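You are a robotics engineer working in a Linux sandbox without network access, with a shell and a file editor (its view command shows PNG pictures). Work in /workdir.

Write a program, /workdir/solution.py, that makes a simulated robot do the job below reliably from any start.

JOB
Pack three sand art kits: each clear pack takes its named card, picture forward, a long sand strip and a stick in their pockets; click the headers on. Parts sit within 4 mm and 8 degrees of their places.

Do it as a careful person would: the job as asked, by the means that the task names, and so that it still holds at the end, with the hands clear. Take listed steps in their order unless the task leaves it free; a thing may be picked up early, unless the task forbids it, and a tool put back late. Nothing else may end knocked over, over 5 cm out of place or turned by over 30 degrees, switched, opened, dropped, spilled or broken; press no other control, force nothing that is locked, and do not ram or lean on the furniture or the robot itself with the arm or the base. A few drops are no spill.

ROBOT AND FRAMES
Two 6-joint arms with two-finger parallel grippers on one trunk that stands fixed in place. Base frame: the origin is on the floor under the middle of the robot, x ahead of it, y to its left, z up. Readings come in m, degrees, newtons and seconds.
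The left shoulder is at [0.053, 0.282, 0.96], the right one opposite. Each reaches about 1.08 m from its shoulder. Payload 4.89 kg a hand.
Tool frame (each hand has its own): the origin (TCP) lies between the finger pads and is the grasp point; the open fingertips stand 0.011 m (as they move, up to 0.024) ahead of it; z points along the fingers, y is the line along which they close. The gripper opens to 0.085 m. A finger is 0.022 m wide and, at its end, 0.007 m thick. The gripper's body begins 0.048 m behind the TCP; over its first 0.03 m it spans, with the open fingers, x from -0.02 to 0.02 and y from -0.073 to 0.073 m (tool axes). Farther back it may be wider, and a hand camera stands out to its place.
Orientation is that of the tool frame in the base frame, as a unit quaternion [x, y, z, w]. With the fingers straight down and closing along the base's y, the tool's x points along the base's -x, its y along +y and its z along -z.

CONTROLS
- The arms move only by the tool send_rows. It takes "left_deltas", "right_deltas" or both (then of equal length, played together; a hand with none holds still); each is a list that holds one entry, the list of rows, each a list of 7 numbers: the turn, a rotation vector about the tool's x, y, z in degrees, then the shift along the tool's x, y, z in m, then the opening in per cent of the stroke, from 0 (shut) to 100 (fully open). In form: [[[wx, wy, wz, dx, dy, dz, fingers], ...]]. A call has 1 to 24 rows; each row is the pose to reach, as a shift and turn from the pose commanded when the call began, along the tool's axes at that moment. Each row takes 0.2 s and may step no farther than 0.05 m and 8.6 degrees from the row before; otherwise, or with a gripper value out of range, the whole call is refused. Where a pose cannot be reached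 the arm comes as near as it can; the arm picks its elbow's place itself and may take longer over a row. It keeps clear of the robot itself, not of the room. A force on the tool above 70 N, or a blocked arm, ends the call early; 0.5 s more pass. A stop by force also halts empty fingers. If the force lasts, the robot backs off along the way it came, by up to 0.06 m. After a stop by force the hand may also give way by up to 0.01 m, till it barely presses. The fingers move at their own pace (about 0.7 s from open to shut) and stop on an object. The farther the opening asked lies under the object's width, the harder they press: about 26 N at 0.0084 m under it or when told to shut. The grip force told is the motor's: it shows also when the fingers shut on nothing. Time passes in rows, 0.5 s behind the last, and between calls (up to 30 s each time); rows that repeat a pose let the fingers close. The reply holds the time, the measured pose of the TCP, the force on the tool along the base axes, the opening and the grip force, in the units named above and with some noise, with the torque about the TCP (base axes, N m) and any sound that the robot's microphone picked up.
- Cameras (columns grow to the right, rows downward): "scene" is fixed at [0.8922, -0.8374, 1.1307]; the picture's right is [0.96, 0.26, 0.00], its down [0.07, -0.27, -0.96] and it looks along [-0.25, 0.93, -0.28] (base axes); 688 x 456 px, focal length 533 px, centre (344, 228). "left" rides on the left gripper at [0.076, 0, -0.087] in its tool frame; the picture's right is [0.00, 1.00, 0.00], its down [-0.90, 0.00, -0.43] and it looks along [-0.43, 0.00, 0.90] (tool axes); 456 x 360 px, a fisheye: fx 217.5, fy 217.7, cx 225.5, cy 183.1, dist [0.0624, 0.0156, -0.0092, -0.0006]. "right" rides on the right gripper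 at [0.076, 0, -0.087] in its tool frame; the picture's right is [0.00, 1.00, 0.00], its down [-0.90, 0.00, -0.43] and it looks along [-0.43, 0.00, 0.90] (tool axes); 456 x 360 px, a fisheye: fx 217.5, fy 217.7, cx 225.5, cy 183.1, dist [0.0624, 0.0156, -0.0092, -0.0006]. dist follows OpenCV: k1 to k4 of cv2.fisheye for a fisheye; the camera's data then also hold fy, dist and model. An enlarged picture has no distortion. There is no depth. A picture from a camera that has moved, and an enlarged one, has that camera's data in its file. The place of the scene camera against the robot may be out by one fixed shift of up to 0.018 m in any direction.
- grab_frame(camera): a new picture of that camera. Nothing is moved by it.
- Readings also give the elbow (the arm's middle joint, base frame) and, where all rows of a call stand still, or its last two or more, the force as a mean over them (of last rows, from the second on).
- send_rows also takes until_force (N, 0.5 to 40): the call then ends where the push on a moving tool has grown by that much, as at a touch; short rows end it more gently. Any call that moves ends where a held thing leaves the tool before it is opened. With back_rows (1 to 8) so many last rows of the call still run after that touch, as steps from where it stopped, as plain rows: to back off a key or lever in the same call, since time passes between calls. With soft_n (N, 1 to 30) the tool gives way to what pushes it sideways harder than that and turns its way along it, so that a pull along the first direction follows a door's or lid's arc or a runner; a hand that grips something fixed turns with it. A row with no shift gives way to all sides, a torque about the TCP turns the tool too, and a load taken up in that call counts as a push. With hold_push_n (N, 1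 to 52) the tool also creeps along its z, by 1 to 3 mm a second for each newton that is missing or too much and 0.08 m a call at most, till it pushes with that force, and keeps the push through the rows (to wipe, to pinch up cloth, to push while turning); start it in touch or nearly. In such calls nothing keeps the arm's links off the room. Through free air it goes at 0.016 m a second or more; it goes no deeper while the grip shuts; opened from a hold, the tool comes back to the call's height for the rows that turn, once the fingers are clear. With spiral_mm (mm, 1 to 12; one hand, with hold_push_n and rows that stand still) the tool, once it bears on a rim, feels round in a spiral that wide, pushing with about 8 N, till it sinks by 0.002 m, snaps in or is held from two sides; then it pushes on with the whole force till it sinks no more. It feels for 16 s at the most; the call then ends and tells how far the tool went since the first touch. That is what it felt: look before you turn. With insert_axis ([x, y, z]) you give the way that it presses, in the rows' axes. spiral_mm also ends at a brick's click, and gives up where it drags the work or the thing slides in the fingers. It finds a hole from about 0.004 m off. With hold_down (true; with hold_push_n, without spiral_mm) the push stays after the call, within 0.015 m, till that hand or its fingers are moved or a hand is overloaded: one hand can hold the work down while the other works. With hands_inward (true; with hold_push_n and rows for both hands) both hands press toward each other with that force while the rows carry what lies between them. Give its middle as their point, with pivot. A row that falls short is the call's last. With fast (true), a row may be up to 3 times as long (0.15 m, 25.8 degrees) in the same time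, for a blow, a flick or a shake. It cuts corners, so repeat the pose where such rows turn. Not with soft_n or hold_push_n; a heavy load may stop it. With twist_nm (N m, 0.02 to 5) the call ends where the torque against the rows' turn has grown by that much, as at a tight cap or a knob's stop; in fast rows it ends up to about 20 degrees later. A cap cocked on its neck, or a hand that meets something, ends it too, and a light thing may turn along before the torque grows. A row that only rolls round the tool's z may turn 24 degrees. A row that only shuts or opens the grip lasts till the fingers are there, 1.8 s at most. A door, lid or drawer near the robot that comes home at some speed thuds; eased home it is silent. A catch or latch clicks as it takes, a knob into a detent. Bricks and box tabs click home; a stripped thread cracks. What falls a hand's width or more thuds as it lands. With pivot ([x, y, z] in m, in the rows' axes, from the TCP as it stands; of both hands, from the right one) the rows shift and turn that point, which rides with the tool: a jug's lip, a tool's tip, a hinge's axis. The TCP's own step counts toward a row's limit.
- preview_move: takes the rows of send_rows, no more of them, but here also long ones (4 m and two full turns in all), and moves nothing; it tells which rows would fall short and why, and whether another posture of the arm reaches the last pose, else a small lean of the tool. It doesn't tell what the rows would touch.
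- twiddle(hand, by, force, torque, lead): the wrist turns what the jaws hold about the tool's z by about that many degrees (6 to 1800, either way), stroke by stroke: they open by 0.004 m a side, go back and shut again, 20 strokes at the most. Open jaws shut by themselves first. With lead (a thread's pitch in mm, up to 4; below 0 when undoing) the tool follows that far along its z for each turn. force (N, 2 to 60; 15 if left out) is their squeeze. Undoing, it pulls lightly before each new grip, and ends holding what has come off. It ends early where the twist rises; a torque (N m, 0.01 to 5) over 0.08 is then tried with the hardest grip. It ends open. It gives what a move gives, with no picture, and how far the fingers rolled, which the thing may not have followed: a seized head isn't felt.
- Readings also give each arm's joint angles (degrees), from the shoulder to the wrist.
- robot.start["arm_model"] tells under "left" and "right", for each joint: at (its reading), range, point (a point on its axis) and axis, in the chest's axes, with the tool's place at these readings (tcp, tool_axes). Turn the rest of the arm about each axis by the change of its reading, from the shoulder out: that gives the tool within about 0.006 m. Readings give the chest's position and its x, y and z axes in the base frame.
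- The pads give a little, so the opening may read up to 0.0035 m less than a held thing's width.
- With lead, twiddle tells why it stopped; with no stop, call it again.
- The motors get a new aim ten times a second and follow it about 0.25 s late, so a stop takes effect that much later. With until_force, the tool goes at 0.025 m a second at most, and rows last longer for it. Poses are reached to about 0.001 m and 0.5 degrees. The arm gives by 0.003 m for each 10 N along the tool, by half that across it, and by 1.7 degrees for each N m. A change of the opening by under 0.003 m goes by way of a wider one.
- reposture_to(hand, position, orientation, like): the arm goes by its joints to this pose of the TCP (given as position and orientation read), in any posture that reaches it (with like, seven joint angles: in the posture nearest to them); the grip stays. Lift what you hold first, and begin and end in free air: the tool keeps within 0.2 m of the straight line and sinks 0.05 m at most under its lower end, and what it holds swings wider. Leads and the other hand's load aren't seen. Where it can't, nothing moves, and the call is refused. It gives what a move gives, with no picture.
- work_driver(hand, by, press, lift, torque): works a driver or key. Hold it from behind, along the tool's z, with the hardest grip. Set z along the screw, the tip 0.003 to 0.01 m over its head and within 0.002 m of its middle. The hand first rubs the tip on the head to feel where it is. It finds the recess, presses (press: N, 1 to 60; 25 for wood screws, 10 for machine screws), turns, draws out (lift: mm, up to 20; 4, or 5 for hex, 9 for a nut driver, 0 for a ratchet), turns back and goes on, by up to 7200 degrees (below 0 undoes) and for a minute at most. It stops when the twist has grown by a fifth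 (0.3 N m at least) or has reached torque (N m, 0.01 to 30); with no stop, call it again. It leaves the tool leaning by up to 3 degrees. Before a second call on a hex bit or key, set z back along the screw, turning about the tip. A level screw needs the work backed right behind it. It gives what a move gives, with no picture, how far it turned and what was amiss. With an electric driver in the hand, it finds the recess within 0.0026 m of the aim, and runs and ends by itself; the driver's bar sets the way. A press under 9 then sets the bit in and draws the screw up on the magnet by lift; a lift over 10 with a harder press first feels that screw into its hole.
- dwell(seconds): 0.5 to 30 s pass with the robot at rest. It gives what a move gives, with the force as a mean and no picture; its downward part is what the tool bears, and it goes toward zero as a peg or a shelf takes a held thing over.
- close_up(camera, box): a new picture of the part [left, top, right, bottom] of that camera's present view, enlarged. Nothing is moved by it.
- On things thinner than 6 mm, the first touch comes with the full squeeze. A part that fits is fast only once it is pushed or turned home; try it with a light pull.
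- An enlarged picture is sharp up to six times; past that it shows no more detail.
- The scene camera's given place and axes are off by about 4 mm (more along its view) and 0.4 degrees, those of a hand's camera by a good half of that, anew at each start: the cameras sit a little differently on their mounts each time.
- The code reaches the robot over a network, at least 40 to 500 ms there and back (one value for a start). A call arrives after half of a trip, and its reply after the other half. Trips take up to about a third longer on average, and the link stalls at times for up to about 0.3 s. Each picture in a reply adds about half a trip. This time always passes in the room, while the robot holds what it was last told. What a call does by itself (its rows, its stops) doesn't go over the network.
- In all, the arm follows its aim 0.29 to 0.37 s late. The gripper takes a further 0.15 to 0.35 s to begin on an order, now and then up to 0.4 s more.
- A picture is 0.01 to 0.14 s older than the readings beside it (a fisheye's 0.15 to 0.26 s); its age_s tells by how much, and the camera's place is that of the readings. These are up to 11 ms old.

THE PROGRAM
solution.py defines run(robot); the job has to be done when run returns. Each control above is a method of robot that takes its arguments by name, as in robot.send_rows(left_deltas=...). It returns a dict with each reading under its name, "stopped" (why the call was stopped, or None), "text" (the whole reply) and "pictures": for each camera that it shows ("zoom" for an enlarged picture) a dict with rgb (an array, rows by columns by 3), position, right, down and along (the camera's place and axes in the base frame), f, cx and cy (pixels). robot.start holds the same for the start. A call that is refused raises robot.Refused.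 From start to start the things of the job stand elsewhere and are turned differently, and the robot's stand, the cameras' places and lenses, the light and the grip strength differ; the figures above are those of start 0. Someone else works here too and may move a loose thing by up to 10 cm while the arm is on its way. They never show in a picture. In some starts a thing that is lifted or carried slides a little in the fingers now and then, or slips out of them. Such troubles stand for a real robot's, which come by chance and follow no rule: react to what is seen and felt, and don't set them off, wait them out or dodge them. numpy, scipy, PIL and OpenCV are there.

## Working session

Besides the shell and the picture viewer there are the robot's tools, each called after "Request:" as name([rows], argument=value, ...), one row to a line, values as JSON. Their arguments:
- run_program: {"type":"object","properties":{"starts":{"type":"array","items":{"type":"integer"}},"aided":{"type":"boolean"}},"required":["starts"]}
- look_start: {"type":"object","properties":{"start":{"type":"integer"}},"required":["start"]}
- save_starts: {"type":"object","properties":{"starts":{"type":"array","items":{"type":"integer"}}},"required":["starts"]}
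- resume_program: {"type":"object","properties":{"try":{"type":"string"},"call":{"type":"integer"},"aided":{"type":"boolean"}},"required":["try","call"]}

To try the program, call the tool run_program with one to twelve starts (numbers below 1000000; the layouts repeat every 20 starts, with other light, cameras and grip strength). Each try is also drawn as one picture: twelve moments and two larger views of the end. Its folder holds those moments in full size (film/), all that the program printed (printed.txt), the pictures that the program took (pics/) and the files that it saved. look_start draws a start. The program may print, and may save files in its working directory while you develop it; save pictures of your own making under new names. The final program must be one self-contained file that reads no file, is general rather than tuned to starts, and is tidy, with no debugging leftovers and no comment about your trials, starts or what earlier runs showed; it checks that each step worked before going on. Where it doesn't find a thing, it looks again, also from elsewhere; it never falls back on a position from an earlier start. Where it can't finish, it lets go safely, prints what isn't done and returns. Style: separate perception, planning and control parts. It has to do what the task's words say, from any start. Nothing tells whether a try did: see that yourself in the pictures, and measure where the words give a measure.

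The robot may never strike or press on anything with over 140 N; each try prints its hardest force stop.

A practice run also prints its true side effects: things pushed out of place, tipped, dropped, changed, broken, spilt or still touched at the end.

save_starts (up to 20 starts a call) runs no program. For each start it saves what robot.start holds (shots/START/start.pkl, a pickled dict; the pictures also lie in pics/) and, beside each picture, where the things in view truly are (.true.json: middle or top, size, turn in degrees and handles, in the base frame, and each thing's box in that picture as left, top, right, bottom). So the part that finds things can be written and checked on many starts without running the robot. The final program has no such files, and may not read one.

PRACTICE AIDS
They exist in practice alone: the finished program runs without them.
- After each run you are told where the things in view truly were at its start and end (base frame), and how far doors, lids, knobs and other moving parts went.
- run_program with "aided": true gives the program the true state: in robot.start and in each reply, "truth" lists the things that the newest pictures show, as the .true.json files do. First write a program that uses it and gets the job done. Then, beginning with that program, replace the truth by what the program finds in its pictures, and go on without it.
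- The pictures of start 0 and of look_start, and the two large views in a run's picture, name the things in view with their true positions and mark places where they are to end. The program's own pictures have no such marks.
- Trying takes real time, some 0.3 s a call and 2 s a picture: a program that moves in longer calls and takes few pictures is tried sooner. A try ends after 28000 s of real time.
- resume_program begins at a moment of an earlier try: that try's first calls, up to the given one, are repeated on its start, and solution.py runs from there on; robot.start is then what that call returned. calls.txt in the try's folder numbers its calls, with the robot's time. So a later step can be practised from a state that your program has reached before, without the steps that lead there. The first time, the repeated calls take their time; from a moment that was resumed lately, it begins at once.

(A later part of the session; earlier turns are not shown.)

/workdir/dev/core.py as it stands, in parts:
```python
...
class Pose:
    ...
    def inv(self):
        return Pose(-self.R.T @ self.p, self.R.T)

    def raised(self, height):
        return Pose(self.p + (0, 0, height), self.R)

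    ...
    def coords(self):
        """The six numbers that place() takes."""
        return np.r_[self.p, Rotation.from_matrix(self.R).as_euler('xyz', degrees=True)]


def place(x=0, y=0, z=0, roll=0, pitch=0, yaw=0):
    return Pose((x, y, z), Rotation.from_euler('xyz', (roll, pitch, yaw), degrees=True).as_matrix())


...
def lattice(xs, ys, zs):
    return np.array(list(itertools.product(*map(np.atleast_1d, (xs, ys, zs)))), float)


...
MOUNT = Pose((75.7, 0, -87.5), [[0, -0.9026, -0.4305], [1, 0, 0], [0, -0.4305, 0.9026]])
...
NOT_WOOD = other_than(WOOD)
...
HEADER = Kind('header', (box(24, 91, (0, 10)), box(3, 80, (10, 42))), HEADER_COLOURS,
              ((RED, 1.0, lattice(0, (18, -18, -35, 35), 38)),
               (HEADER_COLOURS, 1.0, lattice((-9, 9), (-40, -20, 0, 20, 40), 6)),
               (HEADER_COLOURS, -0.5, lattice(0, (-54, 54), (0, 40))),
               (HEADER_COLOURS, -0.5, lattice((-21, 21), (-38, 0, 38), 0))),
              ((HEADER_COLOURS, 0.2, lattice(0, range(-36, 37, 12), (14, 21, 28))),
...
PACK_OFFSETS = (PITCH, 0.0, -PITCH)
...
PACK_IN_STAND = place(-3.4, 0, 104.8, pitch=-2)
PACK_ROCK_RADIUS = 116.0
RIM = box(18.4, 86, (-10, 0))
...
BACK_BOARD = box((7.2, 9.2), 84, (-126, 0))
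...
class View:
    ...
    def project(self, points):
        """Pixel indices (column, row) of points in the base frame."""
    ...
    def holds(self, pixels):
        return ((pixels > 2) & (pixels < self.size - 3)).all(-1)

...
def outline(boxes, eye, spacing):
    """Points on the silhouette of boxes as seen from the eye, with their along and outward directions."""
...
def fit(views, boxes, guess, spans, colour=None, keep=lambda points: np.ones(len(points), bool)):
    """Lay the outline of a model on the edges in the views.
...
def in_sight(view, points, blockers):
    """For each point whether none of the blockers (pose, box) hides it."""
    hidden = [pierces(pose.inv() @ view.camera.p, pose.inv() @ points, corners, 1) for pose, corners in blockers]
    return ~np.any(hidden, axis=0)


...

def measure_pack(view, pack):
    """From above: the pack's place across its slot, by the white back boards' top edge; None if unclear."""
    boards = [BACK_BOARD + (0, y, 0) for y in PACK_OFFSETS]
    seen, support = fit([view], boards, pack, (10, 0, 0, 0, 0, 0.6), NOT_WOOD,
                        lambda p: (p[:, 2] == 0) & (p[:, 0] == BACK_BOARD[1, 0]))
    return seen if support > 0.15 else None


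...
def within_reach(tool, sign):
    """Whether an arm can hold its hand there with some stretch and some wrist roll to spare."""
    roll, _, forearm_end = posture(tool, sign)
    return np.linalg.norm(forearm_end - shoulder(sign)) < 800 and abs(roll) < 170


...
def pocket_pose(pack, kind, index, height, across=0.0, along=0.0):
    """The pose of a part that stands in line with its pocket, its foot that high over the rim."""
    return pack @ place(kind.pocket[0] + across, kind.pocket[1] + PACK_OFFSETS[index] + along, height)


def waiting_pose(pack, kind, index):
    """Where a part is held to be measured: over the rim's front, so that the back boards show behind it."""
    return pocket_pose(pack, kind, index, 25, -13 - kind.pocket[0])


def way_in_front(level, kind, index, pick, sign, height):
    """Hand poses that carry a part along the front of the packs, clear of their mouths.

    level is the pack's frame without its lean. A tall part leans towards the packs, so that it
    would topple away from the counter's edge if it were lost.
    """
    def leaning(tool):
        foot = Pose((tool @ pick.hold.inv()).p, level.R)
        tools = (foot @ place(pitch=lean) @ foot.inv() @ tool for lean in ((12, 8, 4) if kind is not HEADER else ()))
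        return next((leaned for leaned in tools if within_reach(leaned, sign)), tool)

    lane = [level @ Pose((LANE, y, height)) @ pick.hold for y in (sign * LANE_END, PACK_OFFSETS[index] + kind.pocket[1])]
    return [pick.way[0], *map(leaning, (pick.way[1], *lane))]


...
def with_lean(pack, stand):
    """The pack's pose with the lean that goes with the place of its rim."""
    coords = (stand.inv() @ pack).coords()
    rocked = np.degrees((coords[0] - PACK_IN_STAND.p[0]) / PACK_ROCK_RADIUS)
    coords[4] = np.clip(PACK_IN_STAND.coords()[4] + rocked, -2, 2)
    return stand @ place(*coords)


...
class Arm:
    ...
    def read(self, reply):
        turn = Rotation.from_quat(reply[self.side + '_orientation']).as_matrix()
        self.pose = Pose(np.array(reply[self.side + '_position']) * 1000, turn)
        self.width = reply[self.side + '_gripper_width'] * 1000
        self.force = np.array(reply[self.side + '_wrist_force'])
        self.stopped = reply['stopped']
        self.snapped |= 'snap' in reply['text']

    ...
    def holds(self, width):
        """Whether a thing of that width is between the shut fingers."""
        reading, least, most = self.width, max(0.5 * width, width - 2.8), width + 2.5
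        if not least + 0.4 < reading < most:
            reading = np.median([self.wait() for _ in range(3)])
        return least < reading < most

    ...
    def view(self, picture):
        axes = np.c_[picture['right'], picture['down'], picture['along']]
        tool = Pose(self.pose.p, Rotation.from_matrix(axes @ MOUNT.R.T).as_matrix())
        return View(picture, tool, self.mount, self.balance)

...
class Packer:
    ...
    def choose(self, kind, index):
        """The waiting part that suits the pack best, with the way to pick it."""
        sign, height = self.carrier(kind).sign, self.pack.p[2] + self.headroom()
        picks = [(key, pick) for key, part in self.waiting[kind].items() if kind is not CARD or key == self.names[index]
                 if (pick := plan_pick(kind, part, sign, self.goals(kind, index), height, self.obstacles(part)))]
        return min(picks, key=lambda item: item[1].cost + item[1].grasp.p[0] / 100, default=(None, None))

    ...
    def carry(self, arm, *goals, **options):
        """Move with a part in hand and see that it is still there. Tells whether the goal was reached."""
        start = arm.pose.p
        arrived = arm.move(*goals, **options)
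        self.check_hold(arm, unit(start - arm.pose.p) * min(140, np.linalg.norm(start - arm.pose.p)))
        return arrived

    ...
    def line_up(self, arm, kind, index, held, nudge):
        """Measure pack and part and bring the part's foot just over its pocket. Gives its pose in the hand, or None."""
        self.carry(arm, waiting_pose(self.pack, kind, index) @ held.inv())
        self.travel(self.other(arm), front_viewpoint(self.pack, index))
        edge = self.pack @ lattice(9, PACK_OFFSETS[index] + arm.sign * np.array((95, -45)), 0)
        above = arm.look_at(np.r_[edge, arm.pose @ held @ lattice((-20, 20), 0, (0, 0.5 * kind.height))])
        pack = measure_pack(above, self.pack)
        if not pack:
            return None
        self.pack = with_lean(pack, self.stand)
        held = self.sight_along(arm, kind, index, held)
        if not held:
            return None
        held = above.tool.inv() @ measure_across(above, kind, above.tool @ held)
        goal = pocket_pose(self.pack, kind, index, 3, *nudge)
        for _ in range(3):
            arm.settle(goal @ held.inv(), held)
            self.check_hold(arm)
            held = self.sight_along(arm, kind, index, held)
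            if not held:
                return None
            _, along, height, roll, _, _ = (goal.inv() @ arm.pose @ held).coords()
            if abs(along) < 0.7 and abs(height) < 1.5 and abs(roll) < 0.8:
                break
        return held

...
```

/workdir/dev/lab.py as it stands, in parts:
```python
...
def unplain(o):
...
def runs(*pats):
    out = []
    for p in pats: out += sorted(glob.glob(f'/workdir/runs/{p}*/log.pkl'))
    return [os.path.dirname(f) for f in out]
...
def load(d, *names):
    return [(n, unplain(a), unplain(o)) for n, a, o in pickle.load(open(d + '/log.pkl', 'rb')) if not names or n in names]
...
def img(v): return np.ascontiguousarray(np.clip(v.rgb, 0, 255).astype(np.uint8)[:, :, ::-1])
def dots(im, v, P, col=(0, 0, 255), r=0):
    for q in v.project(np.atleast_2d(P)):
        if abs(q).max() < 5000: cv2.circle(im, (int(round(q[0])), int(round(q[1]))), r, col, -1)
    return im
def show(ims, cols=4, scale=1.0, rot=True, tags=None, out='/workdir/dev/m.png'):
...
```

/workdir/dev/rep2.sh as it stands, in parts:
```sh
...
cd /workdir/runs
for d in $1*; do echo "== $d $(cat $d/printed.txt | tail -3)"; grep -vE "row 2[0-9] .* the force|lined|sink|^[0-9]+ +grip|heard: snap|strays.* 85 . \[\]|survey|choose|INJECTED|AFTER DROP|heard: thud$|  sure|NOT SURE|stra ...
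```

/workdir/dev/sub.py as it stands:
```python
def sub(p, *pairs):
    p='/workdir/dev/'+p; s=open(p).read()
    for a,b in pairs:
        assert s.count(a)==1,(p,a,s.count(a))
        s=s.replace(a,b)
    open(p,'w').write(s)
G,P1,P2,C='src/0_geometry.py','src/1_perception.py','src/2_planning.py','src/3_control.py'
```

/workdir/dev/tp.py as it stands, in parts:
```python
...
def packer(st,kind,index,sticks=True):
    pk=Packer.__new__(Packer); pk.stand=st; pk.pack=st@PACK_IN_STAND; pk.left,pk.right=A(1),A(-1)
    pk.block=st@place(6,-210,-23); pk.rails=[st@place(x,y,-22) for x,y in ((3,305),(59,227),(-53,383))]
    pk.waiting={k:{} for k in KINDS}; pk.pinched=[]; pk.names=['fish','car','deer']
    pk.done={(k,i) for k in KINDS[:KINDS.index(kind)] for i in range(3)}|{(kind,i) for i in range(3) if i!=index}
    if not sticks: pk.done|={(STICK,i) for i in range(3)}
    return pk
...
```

View /workdir/dev/m.png

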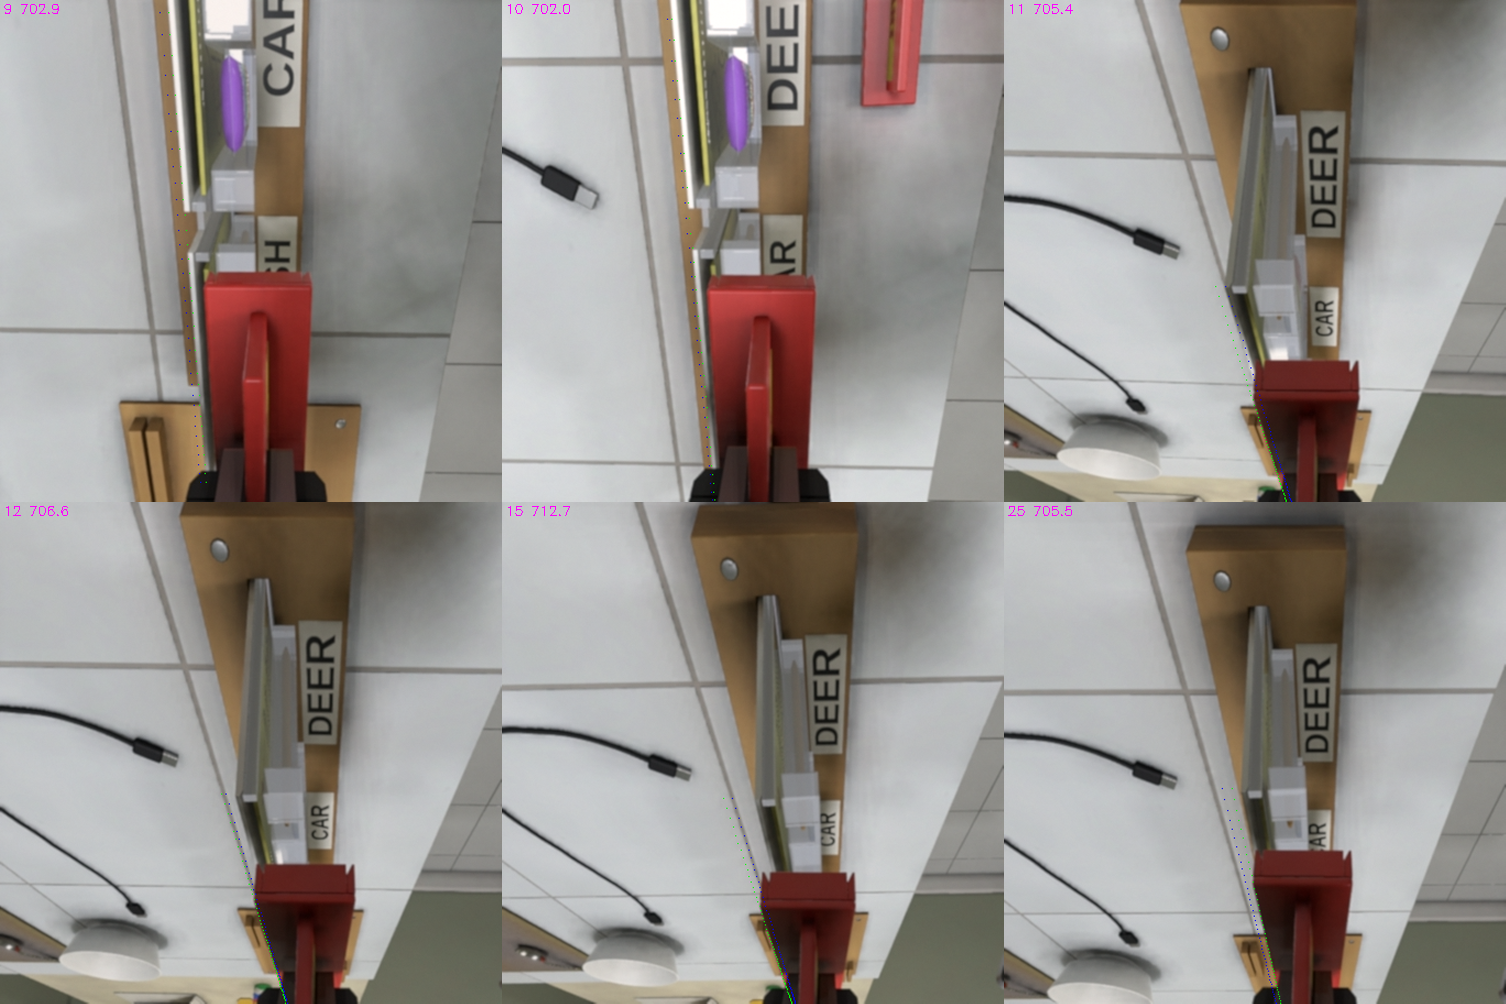

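```bash
cd /workdir/dev; cat > tk.py <<'E'
exec(open('lab.py').read())
def mp(view,pack,blockers):
    boards = [BACK_BOARD + (0, y, 0) for y in PACK_OFFSETS]
    def keep(p): return (p[:, 2] == 0) & (p[:, 0] == BACK_BOARD[1, 0]) & in_sight(view, pack @ p, blockers)
    P=outline(boards,pack.inv()@view.camera.p,2)[0]; n=(keep(P)&view.holds(view.project(pack@P))).sum()*2
    seen, support = fit([view], boards, pack, (10, 0, 0, 0, 0, 0.6), NOT_WOOD, keep)
    return seen,support,n
for d in runs(*sys.argv[1:]):
    L=[(n,a,o) for n,a,o in pickle.load(open(d+'/log.pkl','rb')) if n in('measure_pack','measure_across','measure_stand')]
    st=[unplain(o) for n,a,o in L if n=='measure_stand' and o]; st=place(*np.mean([s.coords() for s in st[-2:]],0))
    out=[]; last=None; on=[]
    for (n,a,o),(n2,a2,o2) in zip(L,L[1:]):
        if n!='measure_pack' or n2!='measure_across': continue
        v,pack=unplain(a); _,kind,part=unplain(a2); o=unplain(o)
        if kind is not HEADER: last=o; continue
        idx=int(np.argmin([abs((pack.inv()@part.p)[1]-y) for y in PACK_OFFSETS]))
        bl=[(part,b+[[-3],[3]]) for b in kind.boxes]+[(pocket_pose(pack,HEADER,i,-8),b+[[-3],[3]]) for i in set(on)-{idx} for b in kind.boxes]
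        on.append(idx)
        s,sup,n=mp(v,last,bl); tilt=abs((pack.inv()@v.tool).coords()[4])
        out.append(f'[{idx} t{tilt:.0f} {(st.inv()@o.p)[0]:.1f}>{(st.inv()@s.p)[0]:.1f} s{sup:.1f} n{n}]'); last=with_lean(s,st)
    print(d[-2:],' '.join(out))
E
timeout 550 python tk.py 040 034 029
```

```text
70 [0 t5 -5.3>-5.3 s1.0 n128] [1 t5 -4.4>-4.4 s1.0 n128] [2 t5 -4.6>-4.6 s0.9 n84]
71 [0 t5 -3.8>-3.8 s0.9 n128] [1 t5 -4.6>-4.6 s1.0 n50] [2 t40 -1.3>-4.6 s0.0 n22] [2 t41 -0.1>-4.6 s0.0 n22] [2 t40 2.0>-4.6 s0.0 n24] [2 t40 3.0>-4.6 s0.0 n22] [2 t41 6.0>-4.6 s0.0 n24] [2 t40 7.5>-4.6 s0.0 n22] [2 t41 10.1>-4.6 s0.0 n22] [2 t41 10.9>-4.6 s0.0 n20] [2 t35 10.7>-4.6 s0.0 n18] [2 t36 8.8>-4.6 s0.0 n16] [2 t35 6.8>-4.6 s0.0 n18] [2 t35 5.9>-4.6 s0.0 n18] [2 t35 3.9>-4.6 s0.0 n18] [2 t35 1.9>-4.6 s0.0 n16] [2 t35 -1.2>-4.6 s0.0 n16]
72 [0 t5 -4.3>-4.3 s1.0 n128] [1 t5 -4.4>-4.4 s1.0 n128] [2 t40 -0.9>-12.5 s1.0 n40] [2 t39 -1.3>-4.8 s1.0 n28] [2 t39 -5.0>-5.2 s1.0 n28]
73 [0 t5 -3.5>-3.5 s1.0 n128] [1 t5 -3.3>-3.3 s1.0 n128] [2 t5 -4.6>-4.6 s0.9 n84]
74 [0 t5 -4.3>-4.3 s1.0 n128] [1 t5 -3.7>-3.7 s1.0 n128] [2 t5 -3.1>-3.1 s1.0 n84]
75 [0 t5 -2.5>-2.5 s1.0 n128] [1 t20 -3.3>-3.3 s1.0 n128] [2 t40 -0.5>-11.5 s0.9 n36] [2 t40 -3.8>-4.7 s1.0 n32]
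76 [0 t25 -3.6>-3.6 s1.0 n128] [1 t10 -3.5>-3.5 s1.0 n128] [2 t5 -3.1>-3.1 s1.0 n84]
77 [0 t5 -4.3>-4.3 s0.9 n128] [1 t5 -4.3>-4.3 s1.0 n128] [2 t5 -3.7>-3.7 s1.0 n84]
78 [0 t20 -3.4>-3.4 s1.0 n106] [1 t5 -3.9>-3.9 s1.0 n128] [2 t5 -4.8>-4.8 s0.7 n84]
79 [0 t5 -4.5>-4.5 s0.9 n128] [1 t5 -3.4>-3.4 s1.0 n128] [2 t5 -3.4>-3.4 s0.9 n84]
80 [0 t15 -4.5>-4.5 s1.0 n128] [1 t5 -4.5>-4.5 s1.0 n128] [2 t5 -4.4>-4.4 s1.0 n84]
81 [0 t5 -4.6>-4.6 s1.0 n128] [1 t5 -4.0>-4.0 s1.0 n128] [2 t5 -4.3>-4.3 s1.0 n84]
58 [0 t20 -4.4>-4.4 s1.0 n128] [1 t5 -3.6>-3.6 s1.0 n48] [2 t10 -3.2>-3.2 s0.8 n84]
59 [0 t5 -5.3>-5.3 s0.9 n128] [1 t5 -3.6>-3.6 s1.0 n128] [2 t5 -4.2>-4.2 s0.9 n84]
60 [0 t20 -3.2>-3.2 s1.0 n128] [1 t5 -3.1>-3.1 s1.0 n128] [2 t5 -3.8>-3.8 s1.0 n84]
61 [0 t5 -4.7>-4.7 s0.9 n128] [1 t5 -5.0>-5.0 s1.0 n128] [2 t5 -3.9>-3.9 s1.0 n84]
62 [0 t5 -4.9>-4.9 s1.0 n128] [1 t5 -3.8>-3.8 s0.9 n128] [2 t5 -3.4>-3.4 s0.9 n84]
63 [0 t5 -4.5>-4.5 s1.0 n128] [1 t5 -3.8>-3.8 s1.0 n128] [2 t5 -3.9>-3.9 s0.9 n84]
64 [0 t10 -5.4>-5.4 s1.0 n128] [1 t5 -3.8>-3.8 s1.0 n128] [2 t15 -9.6>-9.6 s0.9 n84] [2 t15 -4.2>-4.2 s1.0 n84]
65 [0 t5 -1.9>-1.9 s0.9 n128] [1 t10 -1.5>-1.6 s1.0 n110] [2 t5 -1.0>-1.0 s0.9 n84]
66 [0 t5 -3.6>-3.6 s0.9 n128] [1 t5 -3.2>-3.2 s0.9 n128] [2 t5 -3.3>-3.3 s0.9 n84]
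67 [0 t20 -4.1>-4.1 s1.0 n64] [1 t5 -3.7>-3.7 s0.9 n128] [2 t5 -3.5>-3.5 s1.0 n84]
68 [0 t5 -3.5>-3.5 s1.0 n128] [1 t5 -3.1>-3.1 s1.0 n128] [2 t5 -3.4>-3.4 s0.9 n84]
69 [0 t5 -3.7>-3.7 s1.0 n128] [1 t5 -2.6>-2.6 s1.0 n128] [2 t5 -2.7>-2.7 s1.0 n84]
46 [0 t5 -4.1>-4.1 s1.0 n128] [1 t5 -4.3>-4.3 s0.9 n128] [2 t5 -4.7>-4.7 s0.9 n84]
47 [0 t20 -4.6>-4.6 s1.0 n128] [1 t5 -4.3>-4.3 s1.0 n128] [2 t5 -3.3>-3.3 s0.9 n84]
48 [0 t5 -5.2>-5.2 s0.9 n128] [1 t5 -4.8>-4.8 s1.0 n128] [2 t5 -4.2>-4.2 s1.0 n84]
49 [0 t5 -4.1>-4.1 s0.9 n128] [1 t5 -4.0>-4.0 s1.0 n128] [2 t5 -3.7>-3.7 s0.9 n84]
50 [0 t5 -4.5>-4.5 s1.0 n128] [1 t5 -4.0>-4.0 s1.0 n128] [2 t0 -4.2>-4.2 s1.0 n84]
51 [0 t5 -5.4>-5.4 s1.0 n128] [1 t5 -4.7>-4.7 s1.0 n128] [2 t35 -1.3>-12.2 s0.7 n32] [2 t35 -5.0>-12.2 s0.0 n16]
52 [0 t5 -3.1>-3.1 s1.0 n128] [1 t5 -2.9>-2.9 s1.0 n128] [2 t5 -2.3>-2.3 s1.0 n84]
53 [0 t5 -3.9>-3.9 s0.9 n128] [1 t5 -3.3>-3.3 s0.9 n128] [2 t5 -4.1>-4.1 s0.9 n84]
54 [0 t5 -3.7>-3.7 s1.0 n128] [1 t5 -4.0>-4.0 s1.0 n128] [2 t5 -4.7>-4.0 s0.0 n2]
55 [0 t5 -3.9>-3.9 s0.9 n128] [1 t5 -3.9>-3.9 s1.0 n128] [2 t45 -2.3>-3.0 s0.8 n50]
56 [0 t25 -5.2>-5.2 s0.9 n128] [1 t10 -3.9>-3.9 s1.0 n128] [2 t5 -4.2>-4.2 s1.0 n84]
57 [0 t5 -4.1>-4.1 s0.9 n128] [1 t5 -3.9>-3.9 s0.9 n128] [2 t5 -4.1>-4.1 s0.9 n84]
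```

```bash
cd /workdir/dev; python - <<'E'
exec(open('lab.py').read())
ims=[];tags=[]; allx=[]
for d in runs('040','034','029','039','035'):
    raw=[(n,a,o) for n,a,o in pickle.load(open(d+'/log.pkl','rb')) if n in('measure_pack','measure_stand')]
    st=[unplain(o) for n,a,o in raw if n=='measure_stand' and o]; st=place(*np.mean([s.coords() for s in st[-2:]],0))
    for k,(n,a,o) in enumerate([r for r in raw if r[0]=='measure_pack']):
        if not o: print(d[-11:],k,'None'); continue
        o=unplain(o); cam=o.inv()@np.array(a[0]['camera']['p']); x=(st.inv()@o.p)[0]; allx.append((x,cam[2]))
        if not -6.2<x<-0.9 and cam[2]>100:
            print(d[-11:],k,round(x,1),cam.round())
            v,pack=unplain(a); im=img(v); line=lattice(9.2,np.arange(-140,140,4),0)
            dots(im,v,o@line,(0,255,0),1); ims.append(im); tags.append(f'{d[-3:]} {k} {x:.1f}')
allx=np.array(allx); print(len(allx),np.percentile(allx[allx[:,1]>100,0],[0,1,5,50,95,99,100]), np.percentile(allx[:,1],[5,10,20,50,90]))
show(ims[:8],cols=4,scale=0.8,rot=False,tags=tags)
E
```

```text
034_start59 1 0.5 [-16.  86. 228.]
034_start59 2 0.3 [-13. -13. 232.]
034_start59 3 0.7 [-13.  31. 183.]
034_start59 4 0.9 [-10. -67. 182.]
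034_start59 5 0.9 [ -10. -163.  182.]
034_start59 6 0.6 [-13. -15. 202.]
034_start64 11 -9.6 [  -9. -199.  134.]
35_start441 1 0.8 [-14. -87. 223.]
35_start441 2 2.1 [  -9. -184.  224.]
35_start441 3 0.5 [-14. 202. 177.]
35_start441 4 0.6 [-15. 105. 176.]
35_start441 5 0.3 [-10. -44. 160.]
35_start441 6 1.4 [  -9. -141.  160.]
35_start441 7 0.9 [-10. -86. 147.]
35_start443 1 1.6 [-20. -85. 231.]
35_start443 2 1.6 [-10. 104. 177.]
35_start443 3 1.6 [-10.   9. 179.]
35_start443 4 1.7 [-15. -16. 202.]
35_start445 0 1.5 [-19.   1. 221.]
35_start446 0 1.0 [-18. -84. 223.]
35_start446 1 1.2 [ -13. -180.  224.]
35_start446 2 2.0 [-14.  10. 150.]
35_start446 3 1.1 [-12. -64. 176.]
35_start446 4 1.2 [ -13. -161.  175.]
35_start446 5 1.2 [-14. 188. 164.]
35_start446 6 1.0 [ -12. -111.  195.]
35_start446 7 1.0 [ -10. -238.  162.]
35_start446 8 1.3 [-13.   6. 139.]
35_start450 2 3.0 [-21. -10. 225.]
35_start450 3 2.8 [-12.  14. 164.]
35_start450 4 2.0 [-12. -66. 180.]
35_start450 5 2.8 [-15.  61. 198.]
35_start454 2 1.5 [ -16. -182.  224.]
35_start454 3 2.2 [-14.  59. 195.]
35_start454 4 1.1 [-13. -23. 179.]
35_start454 5 2.2 [-13.  12. 147.]
35_start454 6 -0.2 [-10.  71. 145.]
35_start454 7 2.9 [ -15. -218.  100.]
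35_start454 8 -0.6 [  -8. -218.  102.]
35_start456 0 0.9 [-18. -32. 160.]
35_start456 1 0.8 [-10.  36. 162.]
35_start456 2 1.2 [-11. 204. 181.]
35_start456 3 0.5 [-13. 131. 156.]
35_start456 4 0.7 [-13.  47. 135.]
35_start456 5 1.0 [-11. 188. 164.]
35_start456 6 0.1 [-10.   9. 133.]
35_start456 7 0.8 [-15. -29. 103.]
35_start456 8 1.4 [ -15. -103.  135.]
598 [-9.59 -5.49 -4.91 -3.46  0.93  2.1   3.03] [116.69 143.98 150.33 180.79 227.31]
```

View /workdir/dev/m.png

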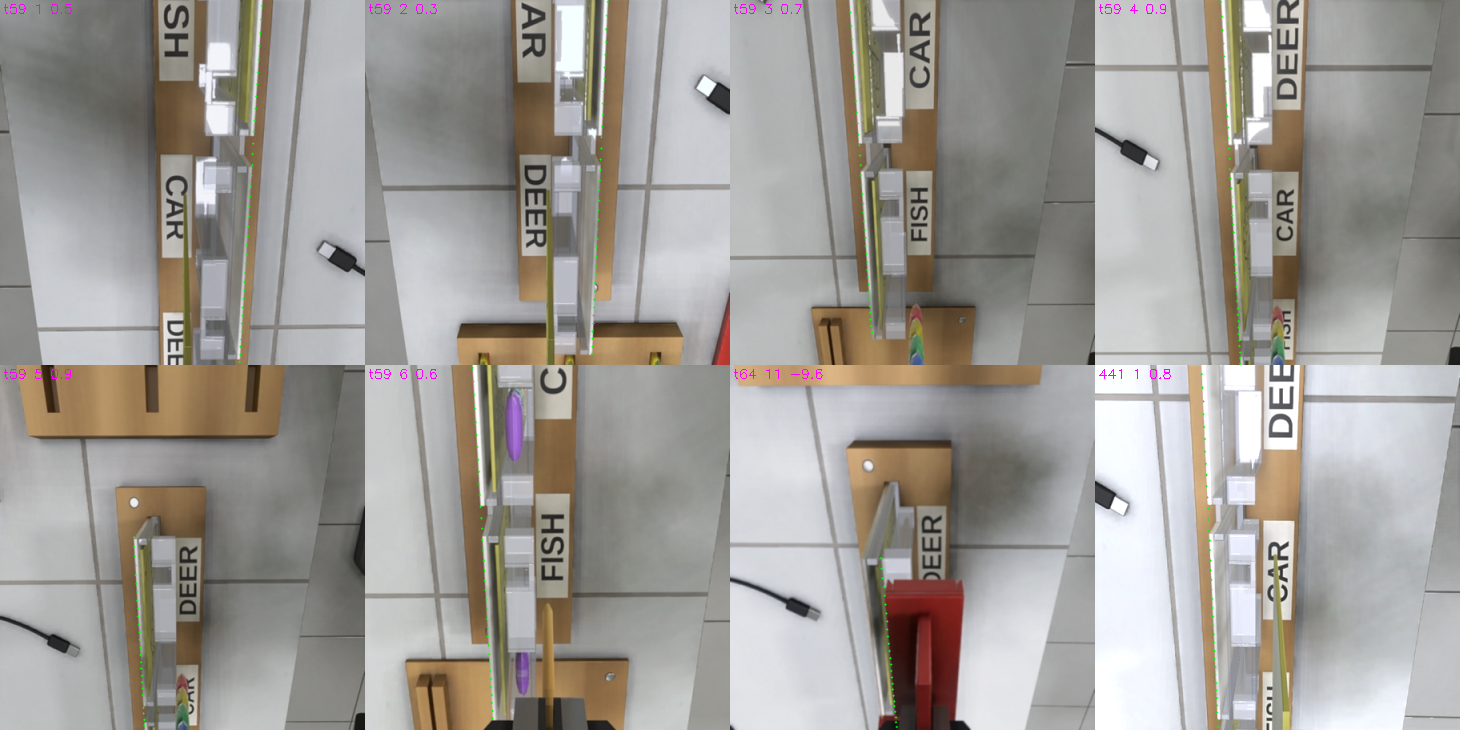

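```bash
cd /workdir/dev; python - <<'E'
exec(open('sub.py').read())
sub(P1,('''def measure_pack(view, pack):
    """From above: the pack's place across its slot, by the white back boards' top edge; None if unclear."""
    boards = [BACK_BOARD + (0, y, 0) for y in PACK_OFFSETS]
    seen, support = fit([view], boards, pack, (10, 0, 0, 0, 0, 0.6), NOT_WOOD,
''','''def measure_pack(view, stand, uncovered):
    """From above: the pack's place across its slot, by the top edge of the uncovered back boards; None if unclear."""
    boards = [BACK_BOARD + (0, PACK_OFFSETS[index], 0) for index in uncovered]
    halfway = stand @ place(x=PACK_PLAY / 2) @ PACK_IN_STAND
    seen, support = fit([view], boards, halfway, (PACK_PLAY / 2 + 3.5, 0, 0, 0, 0, 0.6), NOT_WOOD,
'''))
sub(G,("PACK_ROCK_RADIUS = 116.0","PACK_PLAY = 4.8         # how far its rim can rock back from there\nPACK_ROCK_RADIUS = 116.0"))
sub(P2,('''def way_in_front(''','''def raised_to_look(pack, tool, sign):
    """A carrying hand, raised as far as need be for its camera to see the packs' back edge against the stand."""
    rises = np.arange(145 - (pack.inv() @ tool @ MOUNT).p[2], 4, -8)
    return next((tool.raised(rise) for rise in rises if within_reach(tool.raised(rise), sign)), tool)


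def way_in_front('''))
sub(C,('''        self.carry(arm, waiting_pose(self.pack, kind, index) @ held.inv())
''','''        waiting = waiting_pose(self.pack, kind, index) @ held.inv()
        looking = raised_to_look(self.pack, waiting, arm.sign)
        self.carry(arm, looking)
'''),('''        pack = measure_pack(above, self.pack)
''','''        pack = measure_pack(above, self.stand, [i for i in range(3) if (HEADER, i) not in self.done])
        if looking is not waiting:
            self.carry(arm, waiting)
'''))
E
cat > tk.py <<'E'
exec(open('lab.py').read())
D=[]
for d in runs(*sys.argv[1:]):
    L=[(n,a,o) for n,a,o in pickle.load(open(d+'/log.pkl','rb')) if n in('measure_pack','measure_across','measure_stand')]
    st=[unplain(o) for n,a,o in L if n=='measure_stand' and o]; st=place(*np.mean([s.coords() for s in st[-2:]],0))
    out=[]; on=[]
    for (n,a,o),(n2,a2,o2) in zip(L,L[1:]):
        if n!='measure_pack' or n2!='measure_across': continue
        v,pack=unplain(a)[:2]; _,kind,part=unplain(a2); o=unplain(o)
        idx=int(np.argmin([abs((o.inv()@part.p)[1]-y) for y in PACK_OFFSETS]))
        s=measure_pack(v,st,[i for i in range(3) if i==idx or i not in on])
        if kind is HEADER: on.append(idx)
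        at=lambda p:(st.inv()@p@(0,PACK_OFFSETS[idx],0))[0]
        D.append(at(s)-at(o) if s else 99)
        if abs(D[-1])>0.5: out.append(f'[{kind.name}{idx} z{(o.inv()@v.camera.p)[2]:.0f} {at(o):.1f}>{s and round(at(s),1)}]')
    if out: print(d[-3:],' '.join(out[:5]))
print(len(D),np.percentile(np.abs(D),[50,90,95]))
E
timeout 570 python tk.py 040 034 029 035
```

```text
t71 [header2 z77 1.8>1.3] [header2 z76 5.7>-4.9] [header2 z76 8.1>-4.7] [header2 z76 8.8>-4.8] [header2 z91 8.5>-4.8]
t72 [header2 z78 -0.8>-4.1] [header2 z78 -1.3>-3.7]
t75 [header2 z78 -0.3>-3.8]
t64 [header2 z134 -10.0>-4.1]
t51 [header2 z91 -1.4>-6.1]
454 [header2 z100 3.0>-0.1]
529 [0.02 0.03 0.06]
```

```bash
cd /workdir/runs; sed -E 's/ +/ /g; s/; the commanded.*//; s/the force on the tool changed by as much as was asked/touch/' 040_start72/said.txt | awk '$1>495' | grep -v 'strays.* \[\]$\|sink\|short' | cut -c1-135 | head -120
```

```text
502 survey header 0 {0: [701.0, -390.0, 2.0], 1: [847.0, -456.0, -25.0], 2: [830.0, -371.0, -93.0]}
502 choose header 0 0 [701, -390, 761, 0, 0, 2]
519 grip 3.5 [0.3 0.1 0.6]
519 take right True off [-0. -0.1 0.5] 3.5 [0.3 0.1 0.6]
528 ! right [706.4 60.1 960. ] 0.1 stopped in row 8 (right hand): the held thing left the tool
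532 NOT HELD right 3 [706.4 60. 959.9] 0.1
532 AFTER DROP header 0 [-51, -45, 172]
537 survey header 0 {0: [709.0, -40.0, -2.0], 1: [847.0, -456.0, -25.0], 2: [830.0, -371.0, -93.0]}
537 choose header 0 0 [830, -371, 760, 0, 0, -93]
554 grip 3.6 [-0.1 -0.8 -0.8]
554 take right True off [ 0.2 0.1 -1.3] 3.6 [-0.1 -0.8 -0.8]
557 ! right [ 825. -370.4 853.8] 0.2 stopped in row 7 (right hand): the held thing left the tool
561 NOT HELD right 3 [ 825. -370.4 853.8] 0.2
561 AFTER DROP header 0 [68, -335, 19]
564 survey header 0 {0: [709.0, -40.0, -2.0], 1: [848.0, -456.0, -25.0], 2: [830.0, -372.0, -93.0]}
564 choose header 0 0 [830, -372, 760, 0, 0, -93]
582 grip 3.4 [ 0.1 -0.9 -0.6]
582 take right True off [-0.5 1.5 0.1] 3.4 [ 0.1 -0.9 -0.6]
602 lined (0, 0) [ 0.3 -0.3 2.8 0.1 -0. -0.3] slid [ 0.3 -1. -1.1 0.4 -0. 0.2] pack [-4.3 0.1]
606 ! right [752. 60.9 930.2] 3.4 heard: snap
610 sure header 0
614 choose header 1 0 [848, -456, 760, 0, 0, -25]
630 grip 3.5 [ 1.2 0.3 -0.1]
630 take right True off [-1.2 -1.5 0.2] 3.5 [ 1.2 0.3 -0.1]
653 lined (0, 0) [ 0.1 -0.3 3. 0.1 0.1 0.3] slid [ 0.3 -1.6 0.5 0. -0. -0.1] pack [-4.4 0.1]
657 ! right [751.3 -35.7 928.3] 3.5 heard: snap
661 sure header 1
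673 survey header 0 {0: [709.0, -40.0, -2.0]}
679 survey header 2 {0: [708.0, -40.0, -2.0]}
964 strays header [-60, 0, -27] 85 3 [[-50, -5, -4], [8, 39, 76], [10, 59, 73], [9, 20, 76], [-51, -24, 1], [16, 55, 57], [13, 3, 69], 
986 strays header [-50, -5, -4] 30 3 [[-49, -5, -3]]
986 SEARCH header [-49, -5, -5] [ 178.3 0.8 -180. ]
986 PINCH PLAN None None None None
1023 ! right [698.8 -94.9 789.7] 0.0 stopped in row 15 (right hand): touch
1029 WIPE right [-46.5 80.5 0. ] [654. -17.1 784.2] [ 1.2 -5.2 9.1] lean 13
1080 strays header [-60, 0, -27] 85 3 [[-46, 18, -4], [15, 51, 62], [14, 19, 66], [11, 2, 73], [-44, 43, -4], [7, 65, 70], [12, -20, 74
1103 strays header [-46, 18, -4] 30 3 [[-45, 19, -3]]
1103 SEARCH header [-46, 20, -4] [ 168.1 1.4 -180. ]
1103 choose header 2 124 [712, -15, 762, 0, -1, -12]
1120 FETCH FAILED
1140 strays header [-60, 0, -27] 85 3 [[-45, 18, -5], [6, 37, 80], [5, 14, 83], [6, 59, 71], [4, -4, 84], [14, 49, 60], [13, 1, 70], [9
1165 strays header [-45, 18, -5] 30 3 [[-45, 19, -4]]
1165 SEARCH header [-46, 20, -4] [ 166.4 1.4 -180. ]
1165 choose header 2 116 [712, -15, 762, 0, -1, -14]
1181 FETCH FAILED
1201 strays header [-60, 0, -27] 85 3 [[-46, 19, -4], [7, 48, 80], [4, 28, 82], [14, 40, 66], [10, 66, 71], [13, 7, 68], [19, 57, 49], 
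1223 strays header [-46, 19, -4] 30 3 [[-45, 19, -4]]
1223 SEARCH header [-46, 20, -4] [ 168.3 1.3 -180. ]
1223 choose header 2 124 [712, -15, 762, 0, -1, -12]
1238 FETCH FAILED
1258 strays header [-60, 0, -27] 85 3 [[-46, 19, -6], [2, 27, 86], [6, 42, 79], [9, 57, 71], [14, 25, 66], [20, 52, 53], [13, 10, 75], 
1280 strays header [-46, 19, -6] 30 3 [[-45, 20, -3]]
1280 SEARCH header [-46, 20, -4] [ 175.9 1.1 -180. ]
1280 PINCH PLAN None None None None
1307 ! right [686.7 -25.1 788. ] 0.2 stopped in row 16 (right hand): touch
1313 WIPE right [ 0. -78. 0.] [ 686.2 -102.6 788.2] [0.2 0.6 1.3] lean 0
1334 strays header [-60, 0, -27] 85 3 [[-45, -44, -5], [6, 34, 80], [8, 54, 75], [10, 15, 80], [15, 59, 53], [-45, -25, 5], [14, 4, 67]
1357 strays header [-45, -44, -5] 30 3 [[-45, -44, -3]]
1357 SEARCH header [-45, -44, -4] [173.4 1. 180. ]
1357 PINCH PLAN None None None None
1390 ! right [687.9 -99.1 794.5] 0.1 stopped in row 12 (right hand): touch
1396 WIPE right [ 0. -93. 0.] [ 688.8 -192.1 783.9] [-0.7 1.4 1.7] lean 0
1401 survey header 0 {0: [715.0, -101.0, -3.0]}
1408 survey header 3 {0: [715.0, -100.0, -3.0]}
1433 strays header [-60, -150, -27] 85 3 [[-44, -67, -6], [-45, -84, 1]]
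1457 strays header [-44, -67, -6] 30 3 [[-44, -66, -4]]
1457 SEARCH header [-43, -66, -4] [176.9 1. 0. ]
1457 PINCH PLAN None None None None
1491 ! right [703.6 -46. 783.8] 0.0 stopped in row 19 (right hand): touch
1497 WIPE right [-31.5 -54.6 0. ] [675.2 -97.4 783.4] [2.1 5.2 8.2] lean 23
1518 strays header [-60, -150, -27] 85 3 [[-41, -87, -4], [-43, -68, -6], [-45, -104, 3]]
1541 strays header [-41, -87, -4] 30 3 [[-41, -86, -4]]
1541 SEARCH header [-41, -86, -5] [178.5 0.8 0. ]
1541 PINCH PLAN None None None None
1576 ! right [702.7 -64.9 783.7] 0.1 stopped in row 18 (right hand): touch
1581 WIPE right [ 0. -48. 0.] [ 703.6 -110.5 783.6] [-0.1 3.1 6.3] lean 22
1602 strays header [-60, -150, -27] 85 3 [[-41, -134, -4], [-41, -117, 1], [-42, -134, 14], [-41, -160, -6]]
1626 strays header [-41, -134, -4] 30 3 [[-40, -133, -4]]
1626 SEARCH header [-41, -133, -4] [-173.7 0.5 0. ]
1626 choose header 2 60 [717, -168, 762, 0, 0, -174]
1640 FETCH FAILED
1662 strays header [-60, -150, -27] 85 3 [[-41, -134, -4], [-42, -114, -3], [-41, -159, -3]]
1686 strays header [-41, -134, -4] 30 3 [[-40, -133, -4]]
1686 SEARCH header [-41, -133, -5] [ 163.8 1.6 -163.3]
1686 choose header 2 55 [717, -169, 761, 0, -1, 0]
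1701 grip 3.7 [-0.6 0.9 0.5]
1701 take right True off [0.5 0.9 0.5] 3.7 [-0.6 0.9 0.5]
1704 ! right [ 716.5 -195. 863.7] 0.2 stopped in row 8 (right hand): the held thing left the tool
1708 NOT HELD right 3 [ 716.5 -195. 863.7] 0.2
1708 AFTER DROP header 2 [-42, -161, 26]
1731 strays header [-60, -150, -27] 85 3 [[-52, -139, 8], [-51, -140, -9], [-50, -156, 9], [-55, -166, -9], [-48, -175, 7]]
1756 strays header [-52, -139, 8] 30 3 [[-52, -139, 8]]
1756 SEARCH header [-52, -140, 8] [100.9 15.6 -90. ]
1756 choose header 2 56 [707, -180, 775, -16, 0, 11]
1771 grip 3.7 [ 0.8 0.5 -0.7]
1771 take right True off [-0.1 -1.1 0.1] 3.7 [ 0.8 0.5 -0.7]
1789 lined (0, 0) [-0.2 -0.3 2.4 -0.2 0. -0.1] slid [ 0.4 -1.4 2.1 0.4 -0. 0.1] pack [-0.9 0.1]
1792 ! right [ 755.4 -160. 929.4] 3.7 stopped in row 6 (right hand): touch
1807 lined (0, 0) [ 0. 0. 3.7 0.4 -0. -0.2] slid [ 0.1 -0. 0.1 -0. -0. -0.1] pack [-1.3 0. ]
1810 ! right [ 754.6 -160.2 929.6] 3.7 stopped in row 7 (right hand): touch
1817 lined (-1, 0) [-1.4 0.3 3.1 0.1 -0. -0. ] slid [-0.2 0.2 -0.2 -0.1 0. 0.2] pack [-5. 0.]
1821 ! right [ 751.2 -159.9 921.9] 3.7 heard: snap | stopped in row 10 (right hand): touch
1824 sure header 2
```

```bash
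cd /workdir/dev; python - <<'E'
exec(open('tp.py').read().split("if __name__")[0])
d='/workdir/runs/040_start72'
L=load(d,'measure_header'); ims=[]
for k,(n,a,o) in enumerate(L):
    if k>=17: print(k,a[1].coords().round(),o and o.coords().round(), (a[1].inv()@a[0].tool).coords().round()); ims.append(a[0])
show(ims[-8:],cols=4,scale=0.7,rot=False)
def choices(leans):
    r=(0,180),range(-25,46,5),(0,14,-14,26,-26,33,-33),(21,13),leans,(0,50,100)
    return sorted((abs(t-5)+1.5*abs(o)+2*(21-b)+4*abs(l)+0.2*re,f,t,o,b,l,re) for f,t,o,b,l,re in itertools.product(*r))
for leans in ((0,15,-15),(0,15,-15,22,-22),(0,15,-15,28,-28)):
    ch=choices(leans); grasp_choices=lambda kind: ch
    for X in (660,810):
        st=place(X,15,787); pk=packer(st,HEADER,1); row=[]
        for x in (-41,-46,-52,-58,-66,-75):
            pk.waiting[HEADER]={0:st@place(x,20,-27)}; p=pk.choose(HEADER,1)[1]
            row.append((x,p and round(p.cost),p and round(np.degrees(np.arcsin(p.grasp.R[0,2])))))
        print(leans[-2],X,row)
E
```

```text
17 [712. -15. 762.  -0.  -1. -12.] [712. -15. 760.   0.   0.  -7.] [  -4.  -38.   82. -164.   29.  -83.]
18 [ 720. -100.  760.    0.    0.    0.] [ 715. -101.  760.    0.    0.   -3.] [-119. -132.  384. -180.   20.  180.]
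19 [ 712. -100.  760.    0.    0.    0.] [ 715. -100.  760.    0.    0.   -3.] [  16.  100.  312. -180.   -1. -130.]
20 [ 717. -168.  762.    0.    0. -174.] [ 717. -168.  761.    0.    0.    0.] [  0.  31.  84. 179.  10.  90.]
21 [ 717. -169.  761.   -0.   -1.    0.] [ 717. -168.  761.   -0.   -2.   -0.] [  2. -27.  85. 179.   5. -90.]
22 [ 707. -180.  775.  -16.    0.   11.] [ 706. -179.  771.  -16.   -0.   10.] [  -2.  -29.   82. -180.   40.  -90.]
15 660 [(-41, None, None), (-46, None, None), (-52, None, None), (-58, 60, 15), (-66, 60, 15), (-75, 60, 15)]
15 810 [(-41, None, None), (-46, None, None), (-52, None, None), (-58, 60, 15), (-66, 60, 15), (-75, 60, 15)]
22 660 [(-41, None, None), (-46, 88, 22), (-52, 88, 22), (-58, 60, 15), (-66, 60, 15), (-75, 60, 15)]
22 810 [(-41, None, None), (-46, 88, 22), (-52, 88, 22), (-58, 60, 15), (-66, 60, 15), (-75, 60, 15)]
28 660 [(-41, 128, 28), (-46, 112, 28), (-52, 112, 28), (-58, 60, 15), (-66, 60, 15), (-75, 60, 15)]
28 810 [(-41, 128, 28), (-46, 112, 28), (-52, 112, 28), (-58, 60, 15), (-66, 60, 15), (-75, 60, 15)]
```

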